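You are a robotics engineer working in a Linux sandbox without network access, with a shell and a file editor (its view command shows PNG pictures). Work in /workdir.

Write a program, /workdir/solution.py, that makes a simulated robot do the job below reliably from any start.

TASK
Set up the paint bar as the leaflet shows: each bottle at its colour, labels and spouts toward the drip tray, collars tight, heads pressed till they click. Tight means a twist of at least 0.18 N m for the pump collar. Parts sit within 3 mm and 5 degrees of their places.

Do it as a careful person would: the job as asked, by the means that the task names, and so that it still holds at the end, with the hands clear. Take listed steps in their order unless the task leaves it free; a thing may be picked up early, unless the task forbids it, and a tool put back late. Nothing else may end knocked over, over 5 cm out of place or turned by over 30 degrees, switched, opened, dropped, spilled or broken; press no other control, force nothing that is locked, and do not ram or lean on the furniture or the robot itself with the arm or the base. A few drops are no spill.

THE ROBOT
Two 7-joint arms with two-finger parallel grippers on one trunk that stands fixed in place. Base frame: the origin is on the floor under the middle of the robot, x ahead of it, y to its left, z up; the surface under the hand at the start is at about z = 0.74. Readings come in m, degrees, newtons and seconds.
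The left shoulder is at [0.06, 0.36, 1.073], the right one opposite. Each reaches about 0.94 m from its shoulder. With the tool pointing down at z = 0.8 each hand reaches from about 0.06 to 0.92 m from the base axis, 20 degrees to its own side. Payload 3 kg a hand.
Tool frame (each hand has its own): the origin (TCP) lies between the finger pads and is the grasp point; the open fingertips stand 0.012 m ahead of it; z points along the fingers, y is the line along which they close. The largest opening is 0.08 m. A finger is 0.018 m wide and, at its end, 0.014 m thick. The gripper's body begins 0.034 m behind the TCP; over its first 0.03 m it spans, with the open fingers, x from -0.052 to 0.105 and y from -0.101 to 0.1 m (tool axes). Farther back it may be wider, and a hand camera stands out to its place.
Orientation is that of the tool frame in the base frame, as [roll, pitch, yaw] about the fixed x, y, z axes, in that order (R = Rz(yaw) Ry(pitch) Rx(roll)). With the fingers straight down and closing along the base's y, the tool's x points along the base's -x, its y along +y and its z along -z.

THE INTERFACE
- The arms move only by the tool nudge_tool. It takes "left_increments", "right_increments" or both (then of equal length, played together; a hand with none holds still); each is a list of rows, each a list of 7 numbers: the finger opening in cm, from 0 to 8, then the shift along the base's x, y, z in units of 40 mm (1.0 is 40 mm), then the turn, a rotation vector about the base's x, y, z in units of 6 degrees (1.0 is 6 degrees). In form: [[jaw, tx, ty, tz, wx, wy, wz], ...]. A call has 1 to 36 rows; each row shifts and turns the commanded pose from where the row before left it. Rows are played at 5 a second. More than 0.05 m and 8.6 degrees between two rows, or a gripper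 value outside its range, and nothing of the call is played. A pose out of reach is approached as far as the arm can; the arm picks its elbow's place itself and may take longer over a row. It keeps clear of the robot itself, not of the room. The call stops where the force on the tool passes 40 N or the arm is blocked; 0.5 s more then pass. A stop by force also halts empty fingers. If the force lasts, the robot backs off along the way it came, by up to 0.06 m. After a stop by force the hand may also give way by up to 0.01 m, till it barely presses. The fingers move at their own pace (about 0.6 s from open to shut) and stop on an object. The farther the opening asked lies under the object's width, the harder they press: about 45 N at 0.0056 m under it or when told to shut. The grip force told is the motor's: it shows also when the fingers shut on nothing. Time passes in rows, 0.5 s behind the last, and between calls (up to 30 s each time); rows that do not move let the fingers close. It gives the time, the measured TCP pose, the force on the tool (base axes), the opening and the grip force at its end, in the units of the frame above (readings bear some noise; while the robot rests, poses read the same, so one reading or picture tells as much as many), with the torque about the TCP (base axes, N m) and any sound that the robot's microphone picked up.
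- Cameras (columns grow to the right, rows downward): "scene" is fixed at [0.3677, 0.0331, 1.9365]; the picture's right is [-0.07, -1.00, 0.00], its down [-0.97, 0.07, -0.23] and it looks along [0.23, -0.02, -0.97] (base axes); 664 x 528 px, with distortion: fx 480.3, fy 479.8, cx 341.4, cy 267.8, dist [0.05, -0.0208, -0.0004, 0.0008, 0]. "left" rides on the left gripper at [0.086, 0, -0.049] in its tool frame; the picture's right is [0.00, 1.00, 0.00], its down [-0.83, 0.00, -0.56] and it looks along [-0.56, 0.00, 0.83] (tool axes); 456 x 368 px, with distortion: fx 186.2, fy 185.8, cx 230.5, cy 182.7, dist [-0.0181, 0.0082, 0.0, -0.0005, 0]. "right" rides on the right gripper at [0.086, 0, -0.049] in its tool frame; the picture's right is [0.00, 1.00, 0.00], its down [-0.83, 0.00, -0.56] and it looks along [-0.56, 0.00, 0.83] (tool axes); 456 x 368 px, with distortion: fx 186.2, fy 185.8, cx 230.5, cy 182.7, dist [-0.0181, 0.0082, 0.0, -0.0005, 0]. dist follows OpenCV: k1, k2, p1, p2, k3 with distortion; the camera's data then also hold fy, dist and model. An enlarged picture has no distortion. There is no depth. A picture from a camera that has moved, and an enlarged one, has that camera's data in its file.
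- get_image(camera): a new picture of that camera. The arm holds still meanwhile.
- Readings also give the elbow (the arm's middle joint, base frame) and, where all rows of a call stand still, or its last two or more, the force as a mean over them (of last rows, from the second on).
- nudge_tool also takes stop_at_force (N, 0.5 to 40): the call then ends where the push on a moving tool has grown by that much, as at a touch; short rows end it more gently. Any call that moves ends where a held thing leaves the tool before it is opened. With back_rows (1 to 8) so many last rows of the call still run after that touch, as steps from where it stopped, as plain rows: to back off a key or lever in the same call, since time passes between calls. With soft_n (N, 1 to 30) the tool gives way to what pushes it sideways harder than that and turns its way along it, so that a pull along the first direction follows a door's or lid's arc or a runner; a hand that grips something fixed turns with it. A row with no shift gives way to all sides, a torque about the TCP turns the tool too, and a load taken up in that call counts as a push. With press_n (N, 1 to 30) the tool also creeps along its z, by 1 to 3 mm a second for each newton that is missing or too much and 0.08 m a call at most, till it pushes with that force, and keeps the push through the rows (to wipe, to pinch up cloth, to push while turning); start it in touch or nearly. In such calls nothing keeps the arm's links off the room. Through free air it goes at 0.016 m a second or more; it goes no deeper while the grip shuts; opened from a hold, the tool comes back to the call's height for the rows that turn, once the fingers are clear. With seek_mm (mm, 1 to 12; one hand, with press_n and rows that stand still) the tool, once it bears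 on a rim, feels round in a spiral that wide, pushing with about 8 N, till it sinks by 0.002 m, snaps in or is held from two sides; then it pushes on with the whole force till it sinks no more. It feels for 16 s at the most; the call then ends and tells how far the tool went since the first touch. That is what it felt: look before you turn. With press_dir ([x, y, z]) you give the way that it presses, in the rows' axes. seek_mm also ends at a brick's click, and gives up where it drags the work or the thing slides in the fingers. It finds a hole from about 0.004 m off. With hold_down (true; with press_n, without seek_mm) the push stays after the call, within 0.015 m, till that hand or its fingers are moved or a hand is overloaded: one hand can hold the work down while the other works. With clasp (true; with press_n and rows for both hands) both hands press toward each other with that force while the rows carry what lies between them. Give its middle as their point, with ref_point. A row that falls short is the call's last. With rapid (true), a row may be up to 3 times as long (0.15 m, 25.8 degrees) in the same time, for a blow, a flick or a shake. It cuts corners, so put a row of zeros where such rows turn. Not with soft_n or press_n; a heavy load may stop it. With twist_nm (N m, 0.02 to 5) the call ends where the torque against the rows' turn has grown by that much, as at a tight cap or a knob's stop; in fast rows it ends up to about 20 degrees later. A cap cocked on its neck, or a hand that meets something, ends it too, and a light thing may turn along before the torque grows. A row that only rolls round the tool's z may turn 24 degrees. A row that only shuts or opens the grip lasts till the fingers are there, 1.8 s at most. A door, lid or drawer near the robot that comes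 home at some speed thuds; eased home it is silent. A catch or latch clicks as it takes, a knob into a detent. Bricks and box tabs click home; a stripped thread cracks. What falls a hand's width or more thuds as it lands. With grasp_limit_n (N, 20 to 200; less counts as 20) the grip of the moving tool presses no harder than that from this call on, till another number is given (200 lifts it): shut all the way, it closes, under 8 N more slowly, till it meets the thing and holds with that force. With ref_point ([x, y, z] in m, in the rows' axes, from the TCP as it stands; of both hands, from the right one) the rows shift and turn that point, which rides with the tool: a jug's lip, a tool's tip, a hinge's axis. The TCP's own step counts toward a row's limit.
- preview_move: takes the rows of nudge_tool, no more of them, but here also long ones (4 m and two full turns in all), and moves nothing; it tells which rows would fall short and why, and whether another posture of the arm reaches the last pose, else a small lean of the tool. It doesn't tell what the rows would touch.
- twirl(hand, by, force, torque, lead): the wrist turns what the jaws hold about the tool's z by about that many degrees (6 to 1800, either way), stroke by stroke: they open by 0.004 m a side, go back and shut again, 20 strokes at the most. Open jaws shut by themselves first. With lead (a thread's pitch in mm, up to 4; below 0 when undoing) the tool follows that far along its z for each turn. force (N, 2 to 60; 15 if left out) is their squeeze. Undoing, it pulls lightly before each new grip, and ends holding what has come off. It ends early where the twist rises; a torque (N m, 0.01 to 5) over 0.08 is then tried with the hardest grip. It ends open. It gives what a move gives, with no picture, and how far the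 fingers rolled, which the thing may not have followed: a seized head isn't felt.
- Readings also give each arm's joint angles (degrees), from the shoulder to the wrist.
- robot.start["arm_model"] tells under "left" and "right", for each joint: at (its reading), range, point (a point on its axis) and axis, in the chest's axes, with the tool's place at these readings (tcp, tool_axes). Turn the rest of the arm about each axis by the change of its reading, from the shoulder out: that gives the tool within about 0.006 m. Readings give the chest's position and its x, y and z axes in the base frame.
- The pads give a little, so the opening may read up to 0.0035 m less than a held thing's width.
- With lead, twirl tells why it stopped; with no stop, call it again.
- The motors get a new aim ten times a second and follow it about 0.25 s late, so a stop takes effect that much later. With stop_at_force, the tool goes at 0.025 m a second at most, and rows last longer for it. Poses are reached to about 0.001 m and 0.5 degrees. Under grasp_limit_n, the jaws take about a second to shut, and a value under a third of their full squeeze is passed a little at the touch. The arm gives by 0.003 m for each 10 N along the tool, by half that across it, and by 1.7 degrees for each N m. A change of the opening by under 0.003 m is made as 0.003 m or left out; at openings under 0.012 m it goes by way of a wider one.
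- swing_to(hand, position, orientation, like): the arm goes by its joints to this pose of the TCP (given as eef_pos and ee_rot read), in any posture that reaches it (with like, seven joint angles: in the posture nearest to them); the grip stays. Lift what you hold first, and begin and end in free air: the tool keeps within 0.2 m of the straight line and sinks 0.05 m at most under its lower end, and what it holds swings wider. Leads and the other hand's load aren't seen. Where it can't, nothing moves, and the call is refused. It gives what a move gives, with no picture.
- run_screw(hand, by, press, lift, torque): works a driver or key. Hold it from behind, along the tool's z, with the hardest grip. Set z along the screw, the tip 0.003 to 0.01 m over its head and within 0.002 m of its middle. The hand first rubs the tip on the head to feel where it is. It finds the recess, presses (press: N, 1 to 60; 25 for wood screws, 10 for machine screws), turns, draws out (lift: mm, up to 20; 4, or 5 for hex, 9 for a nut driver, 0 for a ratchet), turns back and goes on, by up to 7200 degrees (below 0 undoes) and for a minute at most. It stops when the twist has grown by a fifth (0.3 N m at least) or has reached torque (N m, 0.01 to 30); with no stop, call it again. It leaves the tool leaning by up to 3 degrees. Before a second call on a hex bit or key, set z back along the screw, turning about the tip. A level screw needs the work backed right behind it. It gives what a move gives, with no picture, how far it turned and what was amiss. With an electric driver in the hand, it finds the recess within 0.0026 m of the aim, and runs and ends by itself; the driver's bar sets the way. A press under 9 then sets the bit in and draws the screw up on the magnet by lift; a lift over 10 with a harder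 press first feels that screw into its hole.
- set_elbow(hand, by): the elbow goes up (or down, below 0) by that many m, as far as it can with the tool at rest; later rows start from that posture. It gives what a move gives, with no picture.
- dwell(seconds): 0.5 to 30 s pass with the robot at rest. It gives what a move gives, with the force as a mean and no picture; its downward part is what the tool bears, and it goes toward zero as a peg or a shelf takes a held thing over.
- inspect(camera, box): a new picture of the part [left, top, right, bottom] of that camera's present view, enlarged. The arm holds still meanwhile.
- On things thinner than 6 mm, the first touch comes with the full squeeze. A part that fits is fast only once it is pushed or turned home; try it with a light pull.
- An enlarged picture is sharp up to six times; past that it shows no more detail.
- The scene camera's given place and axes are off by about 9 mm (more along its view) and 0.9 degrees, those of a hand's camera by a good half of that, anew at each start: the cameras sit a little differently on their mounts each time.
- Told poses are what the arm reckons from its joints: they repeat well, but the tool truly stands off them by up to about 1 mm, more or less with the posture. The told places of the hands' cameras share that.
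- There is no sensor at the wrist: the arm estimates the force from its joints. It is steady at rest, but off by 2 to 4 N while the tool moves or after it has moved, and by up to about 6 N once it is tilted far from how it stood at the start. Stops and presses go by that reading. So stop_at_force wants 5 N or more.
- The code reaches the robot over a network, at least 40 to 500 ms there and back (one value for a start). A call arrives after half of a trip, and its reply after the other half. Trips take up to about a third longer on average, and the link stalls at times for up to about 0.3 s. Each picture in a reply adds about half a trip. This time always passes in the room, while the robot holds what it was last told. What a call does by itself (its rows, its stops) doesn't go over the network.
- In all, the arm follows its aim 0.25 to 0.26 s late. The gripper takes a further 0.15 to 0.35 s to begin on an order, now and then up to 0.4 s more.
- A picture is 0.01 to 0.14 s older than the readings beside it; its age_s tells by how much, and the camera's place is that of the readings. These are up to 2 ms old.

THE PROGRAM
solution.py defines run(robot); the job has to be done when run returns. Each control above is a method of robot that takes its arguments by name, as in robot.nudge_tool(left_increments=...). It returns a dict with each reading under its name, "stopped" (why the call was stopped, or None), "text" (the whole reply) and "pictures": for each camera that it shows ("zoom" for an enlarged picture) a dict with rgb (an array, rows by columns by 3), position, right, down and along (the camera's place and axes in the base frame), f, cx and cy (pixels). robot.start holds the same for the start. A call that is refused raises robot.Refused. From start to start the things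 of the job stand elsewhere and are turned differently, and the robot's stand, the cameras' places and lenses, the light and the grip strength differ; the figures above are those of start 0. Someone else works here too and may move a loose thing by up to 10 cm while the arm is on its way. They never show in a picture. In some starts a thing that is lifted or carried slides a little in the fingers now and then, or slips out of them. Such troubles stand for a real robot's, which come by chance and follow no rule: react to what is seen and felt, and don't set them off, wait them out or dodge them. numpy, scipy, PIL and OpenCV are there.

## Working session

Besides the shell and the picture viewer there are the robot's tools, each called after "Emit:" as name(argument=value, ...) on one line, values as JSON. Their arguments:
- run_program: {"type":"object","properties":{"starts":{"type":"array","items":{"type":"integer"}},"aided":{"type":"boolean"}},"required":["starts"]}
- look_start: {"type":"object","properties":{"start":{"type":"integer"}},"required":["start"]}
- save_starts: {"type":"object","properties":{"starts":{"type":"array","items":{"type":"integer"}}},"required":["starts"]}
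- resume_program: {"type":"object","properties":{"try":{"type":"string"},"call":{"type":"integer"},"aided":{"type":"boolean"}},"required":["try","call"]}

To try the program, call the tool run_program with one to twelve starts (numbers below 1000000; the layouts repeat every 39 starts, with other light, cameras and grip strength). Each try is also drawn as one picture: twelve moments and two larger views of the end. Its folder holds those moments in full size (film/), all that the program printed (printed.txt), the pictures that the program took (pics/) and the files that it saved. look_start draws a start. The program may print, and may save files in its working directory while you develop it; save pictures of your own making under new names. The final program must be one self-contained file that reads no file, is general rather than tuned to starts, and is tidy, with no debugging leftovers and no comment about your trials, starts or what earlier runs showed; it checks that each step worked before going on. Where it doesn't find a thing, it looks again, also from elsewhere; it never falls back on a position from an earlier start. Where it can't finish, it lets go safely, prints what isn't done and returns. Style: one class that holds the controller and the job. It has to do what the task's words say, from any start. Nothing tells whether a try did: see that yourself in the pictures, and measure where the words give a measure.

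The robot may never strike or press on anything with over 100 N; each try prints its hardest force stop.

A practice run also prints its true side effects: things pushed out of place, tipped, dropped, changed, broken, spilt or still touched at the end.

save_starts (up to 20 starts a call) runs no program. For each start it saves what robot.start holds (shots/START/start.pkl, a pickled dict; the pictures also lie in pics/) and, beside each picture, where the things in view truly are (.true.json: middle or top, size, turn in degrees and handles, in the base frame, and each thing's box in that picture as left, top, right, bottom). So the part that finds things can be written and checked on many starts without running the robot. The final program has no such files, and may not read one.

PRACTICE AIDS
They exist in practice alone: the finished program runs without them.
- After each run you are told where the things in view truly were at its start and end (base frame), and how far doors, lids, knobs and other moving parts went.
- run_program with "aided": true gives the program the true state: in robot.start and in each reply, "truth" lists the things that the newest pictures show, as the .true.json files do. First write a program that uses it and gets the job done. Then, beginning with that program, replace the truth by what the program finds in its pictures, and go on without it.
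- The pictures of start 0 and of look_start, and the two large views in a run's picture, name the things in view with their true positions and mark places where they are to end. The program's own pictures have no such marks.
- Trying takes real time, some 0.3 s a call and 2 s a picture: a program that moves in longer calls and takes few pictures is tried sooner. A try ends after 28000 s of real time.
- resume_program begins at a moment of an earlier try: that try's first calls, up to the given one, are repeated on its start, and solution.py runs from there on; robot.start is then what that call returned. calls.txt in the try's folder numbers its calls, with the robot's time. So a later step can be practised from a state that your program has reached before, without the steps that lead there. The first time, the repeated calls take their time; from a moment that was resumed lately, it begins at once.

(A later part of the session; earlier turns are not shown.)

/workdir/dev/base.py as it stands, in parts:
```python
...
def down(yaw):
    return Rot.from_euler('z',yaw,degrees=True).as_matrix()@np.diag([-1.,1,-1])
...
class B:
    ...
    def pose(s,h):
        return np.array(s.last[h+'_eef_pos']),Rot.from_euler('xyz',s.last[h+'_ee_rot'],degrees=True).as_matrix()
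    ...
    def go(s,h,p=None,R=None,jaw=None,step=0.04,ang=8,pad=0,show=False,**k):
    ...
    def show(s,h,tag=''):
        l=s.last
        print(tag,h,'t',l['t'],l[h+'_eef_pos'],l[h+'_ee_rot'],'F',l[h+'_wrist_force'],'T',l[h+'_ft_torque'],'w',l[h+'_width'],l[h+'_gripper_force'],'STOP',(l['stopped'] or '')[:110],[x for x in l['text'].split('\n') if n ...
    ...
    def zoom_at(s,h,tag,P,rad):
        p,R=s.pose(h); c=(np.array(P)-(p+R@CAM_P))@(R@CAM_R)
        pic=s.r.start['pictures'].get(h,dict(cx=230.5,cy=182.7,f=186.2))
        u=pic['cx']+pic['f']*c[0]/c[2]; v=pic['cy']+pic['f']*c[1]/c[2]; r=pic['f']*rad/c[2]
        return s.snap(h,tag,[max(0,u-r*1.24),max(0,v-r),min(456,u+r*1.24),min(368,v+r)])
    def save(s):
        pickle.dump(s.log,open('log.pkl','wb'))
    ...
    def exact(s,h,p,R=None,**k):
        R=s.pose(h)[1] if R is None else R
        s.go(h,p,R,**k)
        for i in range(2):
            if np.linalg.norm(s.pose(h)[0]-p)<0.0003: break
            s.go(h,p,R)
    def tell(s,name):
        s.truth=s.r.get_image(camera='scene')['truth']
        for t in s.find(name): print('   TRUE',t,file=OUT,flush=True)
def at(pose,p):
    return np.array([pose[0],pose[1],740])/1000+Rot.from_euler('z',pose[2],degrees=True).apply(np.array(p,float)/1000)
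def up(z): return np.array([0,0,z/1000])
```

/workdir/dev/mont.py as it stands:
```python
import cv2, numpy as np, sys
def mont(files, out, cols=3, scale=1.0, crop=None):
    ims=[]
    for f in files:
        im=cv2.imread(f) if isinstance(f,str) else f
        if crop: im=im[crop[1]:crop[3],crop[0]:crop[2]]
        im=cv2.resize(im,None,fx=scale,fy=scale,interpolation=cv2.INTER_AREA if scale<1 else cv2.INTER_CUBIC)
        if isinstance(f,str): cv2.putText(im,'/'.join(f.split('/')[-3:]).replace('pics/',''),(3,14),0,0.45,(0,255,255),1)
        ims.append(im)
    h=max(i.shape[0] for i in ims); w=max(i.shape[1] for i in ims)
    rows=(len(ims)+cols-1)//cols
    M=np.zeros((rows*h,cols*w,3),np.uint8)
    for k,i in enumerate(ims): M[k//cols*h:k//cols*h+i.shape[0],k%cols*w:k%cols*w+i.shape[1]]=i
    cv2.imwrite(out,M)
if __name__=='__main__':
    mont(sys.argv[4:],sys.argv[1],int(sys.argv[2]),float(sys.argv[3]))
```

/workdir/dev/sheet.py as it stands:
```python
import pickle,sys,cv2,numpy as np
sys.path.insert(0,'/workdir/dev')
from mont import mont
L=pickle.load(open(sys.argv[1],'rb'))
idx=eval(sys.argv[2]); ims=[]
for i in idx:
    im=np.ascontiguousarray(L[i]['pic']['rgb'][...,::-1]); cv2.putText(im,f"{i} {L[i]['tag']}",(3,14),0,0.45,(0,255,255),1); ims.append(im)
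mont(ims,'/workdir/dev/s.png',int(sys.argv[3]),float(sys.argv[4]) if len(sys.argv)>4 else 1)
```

```bash
cd /workdir; cut -c1-200 runs/009*/out.txt | grep -v "0.813\]\|0.748\]\|0.753\]" | sed "s/'size.*'yaw/yaw/; s/, 'tilt.*//"
```

```text
 right t 186.8 [0.6739, -0.1328, 0.8724] [-179.9, -0.3, -140.2] F [-1.3, -0.1, 0.2] T [-0.04, -0.17, -0.01] w 0.0515 0.0 STOP  []
 right t 189.7 [0.6737, -0.1323, 0.8723] [179.6, 0.1, -140.1] F [-0.5, -0.7, 0.6] T [0.17, -0.08, -0.09] w 0.0335 44.6 STOP  []
 right t 190.9 [0.6732, -0.1319, 0.8724] [179.7, 0.2, -141.8] F [-0.5, -0.3, 0.7] T [0.08, 0.13, 0.04] w 0.0335 45.3 STOP  []
 right t 192.1 [0.6731, -0.1317, 0.8726] [179.7, 0.0, -143.6] F [1.0, 0.5, 0.9] T [0.18, 0.01, 0.09] w 0.0335 45.0 STOP  []
 right t 193.2 [0.673, -0.132, 0.8726] [179.7, 0.4, -145.6] F [0.2, -0.8, 1.1] T [0.12, 0.1, 0.27] w 0.0335 45.1 STOP  []
 right t 194.4 [0.6731, -0.1321, 0.8729] [180.0, 0.2, -147.6] F [0.0, -1.0, 1.0] T [0.0, -0.09, 0.23] w 0.0332 45.2 STOP  []
   TRUE {'name': 'pump collar', 'centre': [0.672, -0.132, 0.86], yaw': 11.0
   TRUE {'name': 'square yellow paint bottle', 'centre': [0.672, -0.132, 0.808], yaw': 72.0
   TRUE {'name': 'paint bar stand', 'centre': [0.725, -0.07, 0.761], yaw': 74.0
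 right t 195.9 [0.673, -0.1322, 0.873] [180.0, 0.2, -149.6] F [1.2, -0.5, 0.3] T [0.08, 0.04, 0.29] w 0.0332 45.1 STOP  []
 right t 197.1 [0.6731, -0.1321, 0.873] [-180.0, 0.2, -151.7] F [1.0, -0.3, 3.3] T [0.06, -0.03, 0.33] w 0.0329 44.6 STOP  []
 right t 198.3 [0.673, -0.1322, 0.873] [180.0, 0.2, -153.7] F [0.1, 0.3, 0.9] T [0.0, -0.13, 0.29] w 0.0329 45.3 STOP  []
 right t 199.5 [0.6731, -0.1321, 0.873] [180.0, 0.2, -155.4] F [0.8, -0.6, 2.2] T [-0.02, 0.02, 0.44] w 0.0329 45.0 STOP  []
   TRUE {'name': 'pump collar', 'centre': [0.672, -0.132, 0.86], yaw': 9.0
   TRUE {'name': 'square yellow paint bottle', 'centre': [0.672, -0.132, 0.808], yaw': 72.0
   TRUE {'name': 'paint bar stand', 'centre': [0.725, -0.07, 0.761], yaw': 74.0
 right t 201.0 [0.6733, -0.1321, 0.873] [-180.0, 0.2, -157.4] F [1.0, -0.2, 2.9] T [0.05, -0.1, 0.4] w 0.0329 44.7 STOP  []
 right t 202.2 [0.6733, -0.1321, 0.873] [180.0, 0.2, -159.1] F [-0.6, -1.5, 3.3] T [0.11, -0.13, 0.45] w 0.0329 44.5 STOP  []
 right t 203.4 [0.6732, -0.1321, 0.873] [-180.0, 0.2, -161.1] F [0.1, -0.6, 2.5] T [-0.02, -0.04, 0.5] w 0.0329 44.8 STOP  []
 right t 204.6 [0.6732, -0.1321, 0.873] [180.0, 0.1, -162.9] F [-0.4, -0.5, 0.9] T [0.08, -0.14, 0.67] w 0.0329 45.1 STOP  []
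   TRUE {'name': 'pump collar', 'centre': [0.672, -0.132, 0.86], yaw': 3.0
   TRUE {'name': 'square yellow paint bottle', 'centre': [0.672, -0.132, 0.808], yaw': 72.0
   TRUE {'name': 'paint bar stand', 'centre': [0.725, -0.07, 0.761], yaw': 74.0
 right t 206.1 [0.6731, -0.1321, 0.873] [180.0, 0.1, -164.9] F [-1.8, -1.2, 6.3] T [-0.01, -0.03, 0.6] w 0.0329 45.0 STOP  []
 right t 207.3 [0.6729, -0.1321, 0.873] [-180.0, 0.1, -166.7] F [-0.6, 0.1, 1.3] T [-0.02, -0.15, 0.68] w 0.0329 45.1 STOP  []
 right t 208.5 [0.6728, -0.132, 0.873] [180.0, 0.1, -168.6] F [-1.2, -0.7, 2.8] T [0.1, -0.08, 0.66] w 0.0332 45.0 STOP  []
 right t 209.7 [0.6727, -0.1318, 0.873] [180.0, 0.0, -170.6] F [-2.4, -0.3, 2.1] T [0.06, -0.02, 0.71] w 0.0332 44.9 STOP  []
   TRUE {'name': 'pump collar', 'centre': [0.672, -0.132, 0.86], yaw': -1.0
   TRUE {'name': 'square yellow paint bottle', 'centre': [0.672, -0.132, 0.808], yaw': 71.0
   TRUE {'name': 'paint bar stand', 'centre': [0.726, -0.071, 0.761], yaw': 73.0
 right t 211.2 [0.6728, -0.1318, 0.873] [-180.0, 0.1, -173.0] F [0.5, 0.2, 3.2] T [0.05, 0.0, 0.68] w 0.0332 45.6 STOP  []
 right t 212.4 [0.6727, -0.1318, 0.873] [180.0, 0.1, -174.9] F [-0.6, -0.3, 1.1] T [0.01, -0.2, 0.62] w 0.0335 44.6 STOP  []
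 right t 213.5 [0.6728, -0.1318, 0.873] [-180.0, 0.1, -177.0] F [-1.3, -0.4, 2.9] T [-0.1, -0.22, 0.47] w 0.0335 44.6 STOP  []
 right t 214.7 [0.6727, -0.1318, 0.873] [180.0, 0.2, -179.1] F [0.5, -0.9, 1.9] T [0.27, 0.01, 0.65] w 0.0338 44.8 STOP  []
   TRUE {'name': 'pump collar', 'centre': [0.671, -0.132, 0.86], yaw': -3.0
   TRUE {'name': 'square yellow paint bottle', 'centre': [0.671, -0.132, 0.808], yaw': 71.0
   TRUE {'name': 'paint bar stand', 'centre': [0.725, -0.071, 0.761], yaw': 73.0
 right t 216.3 [0.6729, -0.1318, 0.873] [-180.0, 0.1, 179.0] F [-2.2, -0.5, 2.5] T [0.03, 0.1, 0.53] w 0.0338 45.0 STOP  []
 right t 217.4 [0.6729, -0.1319, 0.873] [179.9, 0.1, 176.9] F [0.0, -0.7, 2.7] T [0.1, -0.1, 0.56] w 0.0338 45.1 STOP  []
```

```bash
cd /workdir; cat dev/base.py > solution.py; cat >> solution.py <<'E'
def run(robot):
    b=B(robot); h='right'; b.jaw[h]=5
    b.go(h,b.pose(h)[0]+up(100),down(0))
    b.zoom_at(h,'tight',[.673,-.132,.88],.04)
    g=at((751.87,-303.12,0),[0,0,42]); R=down(8.75)
    b.go(h,g+up(200),R,jaw=4.5); b.exact(h,g+up(30),R); b.go(h,g,R,step=.005,stop_at_force=6,show=True); b.go(h,jaw=0,pad=4,show=True)
    b.zoom_at(h,'headgrip',g,.05)
    b.go(h,g+up(20),R,step=.004,show=True); b.go(h,g+up(200),R); b.zoom_at(h,'headheld',g+up(200),.05); b.tell('head')
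    b.go(h,g+up(200),down(90))
    p=np.array([.6735,-.1322,.926]); R=down(164.17)
    b.go(h,p+up(60),R); b.exact(h,p+up(30),R,show=True); b.zoom_at(h,'headover',p+up(10),.06);  b.zoom_at(h,'headover',p-up(30),.03)
    b.exact(h,p+up(4),R,show=True)
    for k in range(26):
        b.last=robot.nudge_tool(right_increments=[[0,0,0,-1/40,0,0,0]]+[[0]*7]*1); b.show(h)
        if b.last['stopped'] or b.last['right_wrist_force'][2]>30: break
        if k%5==4: b.tell('head')
    b.tell('head'); b.tell('barrel')
    b.go(h,jaw=4.5,pad=3,show=True); b.go(h,p+up(60),R); b.tell('head'); b.tell('barrel');  b.zoom_at(h,'headon',p-up(10),.06)
    b.save()
E
```

```text
(no output)
```

Emit:
resume_program(try="runs/008_start0", call=83, aided=true)

```text
start 0: the program ran to its end; ended at 252 s after 59 calls; force stops 0; side effects: none; picture: runs/010_start0/film.png
truly, at the start (base frame, m): paint bar stand middle [0.725, -0.07, 0.761], turned 74.0 degrees; square yellow paint bottle middle [0.535, 0.211, 0.796], turned 75.0 degrees; pump barrel middle [0.83, -0.291, 0.813], turned -81.0 degrees; square blue paint bottle middle [0.622, 0.402, 0.796], turned -117.0 degrees; pump barrel middle [0.84, -0.361, 0.813], turned -81.0 degrees; square green paint bottle middle [0.559, 0.039, 0.796], turned 166.0 degrees; pump barrel middle [0.85, -0.43, 0.813], turned -81.0 degrees; drip tray middle [0.774, 0.284, 0.748], turned 82.0 degrees; steel grate middle [0.643, 0.182, 0.752], turned -88.0 degrees; pump collar middle [0.44, -0.121, 0.748], turned -161.0 degrees; pump head middle [0.725, -0.307, 0.774], turned -81.0 degrees; pump collar middle [0.432, -0.33, 0.748], turned 13.0 degrees; pump head middle [0.736, -0.376, 0.774], turned -81.0 degrees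; pump collar middle [0.67, -0.508, 0.753], turned -158.0 degrees; pump head middle [0.746, -0.446, 0.774], turned -81.0 degrees; drying board middle [0.749, -0.374, 0.788], turned -81.0 degrees
truly, at the end (base frame, m): paint bar stand middle [0.725, -0.07, 0.761], turned 74.0 degrees; square yellow paint bottle middle [0.673, -0.132, 0.808], turned 74.0 degrees; pump barrel middle [0.83, -0.291, 0.813], turned -81.0 degrees; square blue paint bottle middle [0.622, 0.402, 0.796], turned -117.0 degrees; pump barrel middle [0.674, -0.132, 0.841], turned -84.0 degrees; square green paint bottle middle [0.559, 0.039, 0.796], turned 166.0 degrees; pump barrel middle [0.851, -0.43, 0.813], turned -81.0 degrees; drip tray middle [0.774, 0.284, 0.748], turned 82.0 degrees; steel grate middle [0.643, 0.182, 0.752], turned -88.0 degrees; pump collar middle [0.673, -0.132, 0.86], turned 11.0 degrees; pump head middle [0.698, -0.139, 0.905], turned 73.0 degrees; pump collar middle [0.432, -0.33, 0.748], turned 13.0 degrees; pump head middle [0.736, -0.376, 0.774], turned -81.0 degrees; pump collar middle [0.67, -0.508, 0.753], turned -158.0 degrees; pump head middle [0.746, -0.445, 0.774], turned -81.0 degrees; drying board middle [0.749, -0.374, 0.788], turned -81.0 degrees
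```

```bash
cd /workdir; cut -c1-240 runs/010*/out.txt | grep -v "0.813\]\|0.774\]" | sed "s/'size.*'yaw/yaw/"; python3 dev/sheet.py runs/010_start0/log.pkl "range(6)" 3 1
```

```text
 right t 207.0 [0.7515, -0.3031, 0.782] [-179.9, 0.0, -171.2] F [-0.3, -0.1, 1.5] T [-0.01, -0.13, -0.03] w 0.0446 0.0 STOP  []
 right t 208.9 [0.7515, -0.3032, 0.7821] [-179.9, 0.0, -171.2] F [-0.2, 0.0, 1.4] T [-0.04, -0.09, -0.06] w 0.0254 45.2 STOP  []
 right t 210.7 [0.752, -0.3031, 0.8025] [-179.9, 0.0, -171.2] F [-0.1, 0.4, 0.8] T [0.11, -0.03, -0.08] w 0.0254 44.8 STOP  []
   TRUE {'name': 'pump head', 'centre': [0.726, -0.306, 0.974], yaw': -82.0, 'tilt': 1, 'foot_top_z': [0.959, 0.988]}
 right t 218.8 [0.6736, -0.1323, 0.9561] [180.0, 0.1, -15.6] F [0.1, -0.3, 0.7] T [0.01, 0.01, -0.09] w 0.0254 44.8 STOP  []
 right t 219.8 [0.6734, -0.1316, 0.9305] [-179.8, -0.4, -16.1] F [0.4, -0.2, 1.1] T [0.02, -0.11, 0.0] w 0.0254 45.5 STOP  []
 right t 222.4 [0.6735, -0.1321, 0.9285] [180.0, 0.1, -16.0] F [-0.8, -0.3, 1.4] T [-0.02, -0.1, -0.06] w 0.0254 45.1 STOP  []
 right t 223.4 [0.6734, -0.1323, 0.9274] [180.0, 0.1, -16.0] F [-0.2, 0.1, 1.0] T [-0.11, -0.14, -0.04] w 0.0254 44.7 STOP  []
 right t 224.3 [0.6733, -0.1322, 0.9265] [180.0, 0.1, -16.0] F [-0.3, -0.4, 1.6] T [-0.01, -0.13, -0.08] w 0.0254 44.4 STOP  []
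 right t 225.3 [0.6734, -0.1323, 0.9253] [180.0, 0.1, -16.0] F [-0.1, -0.5, 1.8] T [0.1, -0.16, -0.09] w 0.0254 44.5 STOP  []
 right t 226.3 [0.6735, -0.1322, 0.9241] [180.0, 0.1, -16.0] F [0.5, -1.3, 1.6] T [0.2, -0.14, -0.15] w 0.0254 45.0 STOP  []
   TRUE {'name': 'pump head', 'centre': [0.697, -0.14, 0.916], yaw': 73.0, 'tilt': 1, 'foot_top_z': [0.901, 0.931]}
 right t 227.4 [0.6736, -0.1322, 0.9234] [180.0, 0.1, -16.0] F [0.8, -0.8, 2.5] T [0.15, -0.09, -0.11] w 0.0254 45.0 STOP  []
 right t 228.3 [0.6736, -0.1322, 0.9229] [180.0, 0.1, -16.0] F [0.2, -0.8, 3.6] T [0.06, -0.11, -0.14] w 0.0254 45.4 STOP  []
 right t 229.6 [0.6734, -0.1322, 0.9225] [180.0, 0.1, -16.0] F [0.2, -0.9, 4.5] T [0.08, -0.11, -0.14] w 0.0254 45.1 STOP  []
 right t 230.6 [0.6736, -0.1322, 0.9219] [180.0, 0.1, -16.0] F [0.3, -1.2, 5.4] T [0.03, -0.06, -0.14] w 0.0254 45.2 STOP  []
 right t 231.6 [0.6736, -0.1322, 0.9217] [180.0, 0.1, -16.0] F [0.0, -1.3, 6.6] T [0.01, -0.06, -0.15] w 0.0254 44.5 STOP  []
   TRUE {'name': 'pump head', 'centre': [0.697, -0.14, 0.913], yaw': 73.0, 'tilt': 1, 'foot_top_z': [0.899, 0.928]}
 right t 232.7 [0.6735, -0.1321, 0.9208] [180.0, 0.1, -16.0] F [-0.4, -1.5, 7.8] T [0.04, -0.1, -0.1] w 0.0254 45.4 STOP  []
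 right t 233.6 [0.6735, -0.132, 0.9206] [180.0, 0.0, -16.0] F [-0.8, -1.8, 8.7] T [0.03, -0.09, -0.11] w 0.0254 45.0 STOP  []
 right t 234.7 [0.6736, -0.132, 0.9189] [180.0, 0.1, -16.0] F [-0.8, -1.8, 8.3] T [0.1, 0.01, -0.08] w 0.0254 45.1 STOP  []
 right t 235.6 [0.6737, -0.132, 0.9188] [180.0, 0.0, -16.1] F [-1.1, -2.0, 9.3] T [0.08, -0.01, -0.08] w 0.0254 44.8 STOP  []
 right t 236.6 [0.6738, -0.1319, 0.9184] [180.0, 0.0, -16.1] F [-1.6, -2.0, 10.6] T [0.08, 0.0, -0.02] w 0.0254 44.6 STOP  []
   TRUE {'name': 'pump head', 'centre': [0.697, -0.139, 0.91], yaw': 73.0, 'tilt': 1, 'foot_top_z': [0.896, 0.925]}
 right t 237.7 [0.6739, -0.1319, 0.9181] [180.0, 0.0, -16.1] F [-1.8, -2.2, 11.7] T [0.05, -0.03, -0.02] w 0.0254 44.7 STOP  []
 right t 238.7 [0.674, -0.1317, 0.9181] [180.0, 0.0, -16.1] F [-2.0, -2.3, 12.4] T [0.05, 0.02, -0.01] w 0.0254 45.2 STOP  []
 right t 239.6 [0.6742, -0.1315, 0.9178] [180.0, 0.0, -16.1] F [-2.2, -2.3, 13.9] T [0.06, 0.02, 0.03] w 0.0254 44.6 STOP  []
 right t 240.6 [0.6742, -0.1318, 0.9174] [-179.9, -0.1, -16.1] F [-2.8, -2.1, 15.5] T [0.07, 0.0, -0.02] w 0.0254 45.6 STOP  []
 right t 241.6 [0.6739, -0.1314, 0.917] [-179.9, -0.1, -16.1] F [-2.8, -2.8, 17.0] T [0.13, 0.02, 0.01] w 0.0254 44.6 STOP  []
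   TRUE {'name': 'pump head', 'centre': [0.698, -0.139, 0.909], yaw': 73.0, 'tilt': 1, 'foot_top_z': [0.894, 0.923]}
 right t 242.7 [0.6743, -0.1316, 0.917] [-179.9, -0.1, -16.1] F [-3.3, -1.8, 17.4] T [0.11, 0.03, 0.01] w 0.0254 44.2 STOP  []
 right t 243.7 [0.6741, -0.1316, 0.9166] [-179.8, -0.2, -16.0] F [-3.0, -1.6, 17.8] T [0.16, -0.01, -0.02] w 0.0254 45.1 STOP  []
 right t 244.7 [0.675, -0.1317, 0.9161] [-179.9, -0.2, -16.1] F [-4.3, -1.9, 20.0] T [0.13, -0.01, -0.05] w 0.0254 44.7 STOP  []
 right t 245.6 [0.6746, -0.1318, 0.9143] [-179.8, -0.2, -16.1] F [-3.1, -1.1, 18.5] T [0.01, 0.04, 0.01] w 0.0254 45.0 STOP  []
 right t 246.6 [0.6745, -0.1318, 0.9142] [-179.8, -0.2, -16.1] F [-3.1, -1.1, 18.1] T [0.01, 0.04, 0.02] w 0.0254 45.1 STOP  []
   TRUE {'name': 'pump head', 'centre': [0.698, -0.139, 0.906], yaw': 73.0, 'tilt': 1, 'foot_top_z': [0.891, 0.92]}
 right t 247.7 [0.6744, -0.1315, 0.9129] [-179.8, -0.2, -16.1] F [-3.3, -1.5, 18.0] T [0.04, 0.06, 0.04] w 0.0254 44.8 STOP  ['heard: snap']
   TRUE {'name': 'pump head', 'centre': [0.698, -0.139, 0.905], yaw': 73.0, 'tilt': 1, 'foot_top_z': [0.89, 0.919]}
   TRUE {'name': 'pump barrel', 'centre': [0.674, -0.132, 0.841], yaw': -84.0, 'tilt': 0, 'foot_top_z': [0.778, 0.904]}
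 right t 250.6 [0.6742, -0.1315, 0.9132] [-179.8, -0.2, -16.1] F [-0.2, -0.3, 1.3] T [0.1, -0.08, -0.01] w 0.0453 0.0 STOP  []
   TRUE {'name': 'pump head', 'centre': [0.698, -0.139, 0.905], yaw': 73.0, 'tilt': 1, 'foot_top_z': [0.89, 0.92]}
   TRUE {'name': 'pump barrel', 'centre': [0.674, -0.132, 0.841], yaw': -84.0, 'tilt': 0, 'foot_top_z': [0.779, 0.904]}
```

View /workdir/dev/s.png

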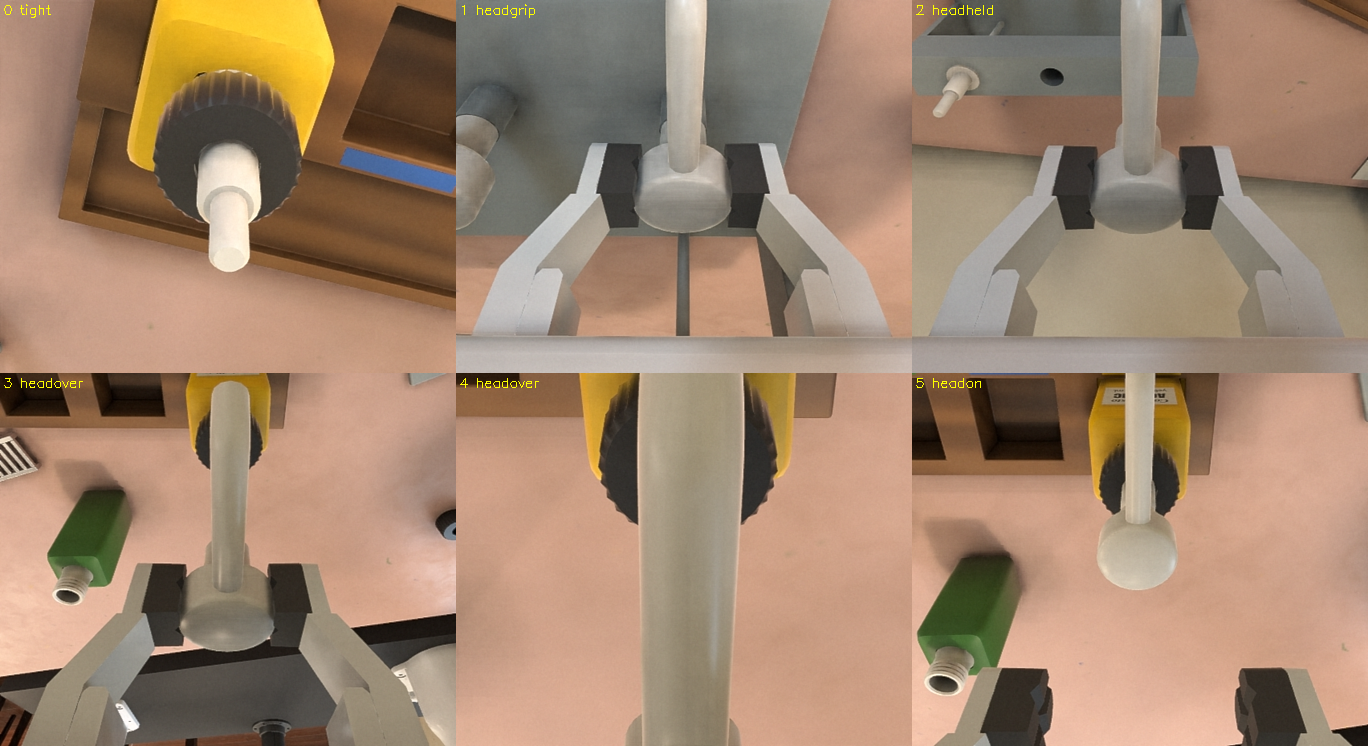

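Emit:
save_starts(starts=[39,40,41,42,43,44,45,46,47,48,49,50,51,52,53,54,55,56,57,58])

```text
shots/39: start.pkl, pics/000_scene.true.json, pics/000_right.true.json, pics/000_left.true.json
shots/40: start.pkl, pics/000_scene.true.json, pics/000_right.true.json, pics/000_left.true.json
shots/41: start.pkl, pics/000_scene.true.json, pics/000_right.true.json, pics/000_left.true.json
shots/42: start.pkl, pics/000_scene.true.json, pics/000_right.true.json, pics/000_left.true.json
shots/43: start.pkl, pics/000_scene.true.json, pics/000_right.true.json, pics/000_left.true.json
shots/44: start.pkl, pics/000_scene.true.json, pics/000_right.true.json, pics/000_left.true.json
shots/45: start.pkl, pics/000_scene.true.json, pics/000_right.true.json, pics/000_left.true.json
shots/46: start.pkl, pics/000_scene.true.json, pics/000_right.true.json, pics/000_left.true.json
shots/47: start.pkl, pics/000_scene.true.json, pics/000_right.true.json, pics/000_left.true.json
shots/48: start.pkl, pics/000_scene.true.json, pics/000_right.true.json, pics/000_left.true.json
shots/49: start.pkl, pics/000_scene.true.json, pics/000_right.true.json, pics/000_left.true.json
shots/50: start.pkl, pics/000_scene.true.json, pics/000_right.true.json, pics/000_left.true.json
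shots/51: start.pkl, pics/000_scene.true.json, pics/000_right.true.json, pics/000_left.true.json
shots/52: start.pkl, pics/000_scene.true.json, pics/000_right.true.json, pics/000_left.true.json
shots/53: start.pkl, pics/000_scene.true.json, pics/000_right.true.json, pics/000_left.true.json
shots/54: start.pkl, pics/000_scene.true.json, pics/000_right.true.json, pics/000_left.true.json
shots/55: start.pkl, pics/000_scene.true.json, pics/000_right.true.json, pics/000_left.true.json
shots/56: start.pkl, pics/000_scene.true.json, pics/000_right.true.json, pics/000_left.true.json
shots/57: start.pkl, pics/000_scene.true.json, pics/000_right.true.json, pics/000_left.true.json
shots/58: start.pkl, pics/000_scene.true.json, pics/000_right.true.json, pics/000_left.true.json
```

```bash
cd /workdir
python3 dev/mont.py dev/s.png 6 0.68 shots/{1,2,3,4,5,6,7,8,9,10,14,17}/pics/000_{left,right}.png
```

```text
(no output)
```

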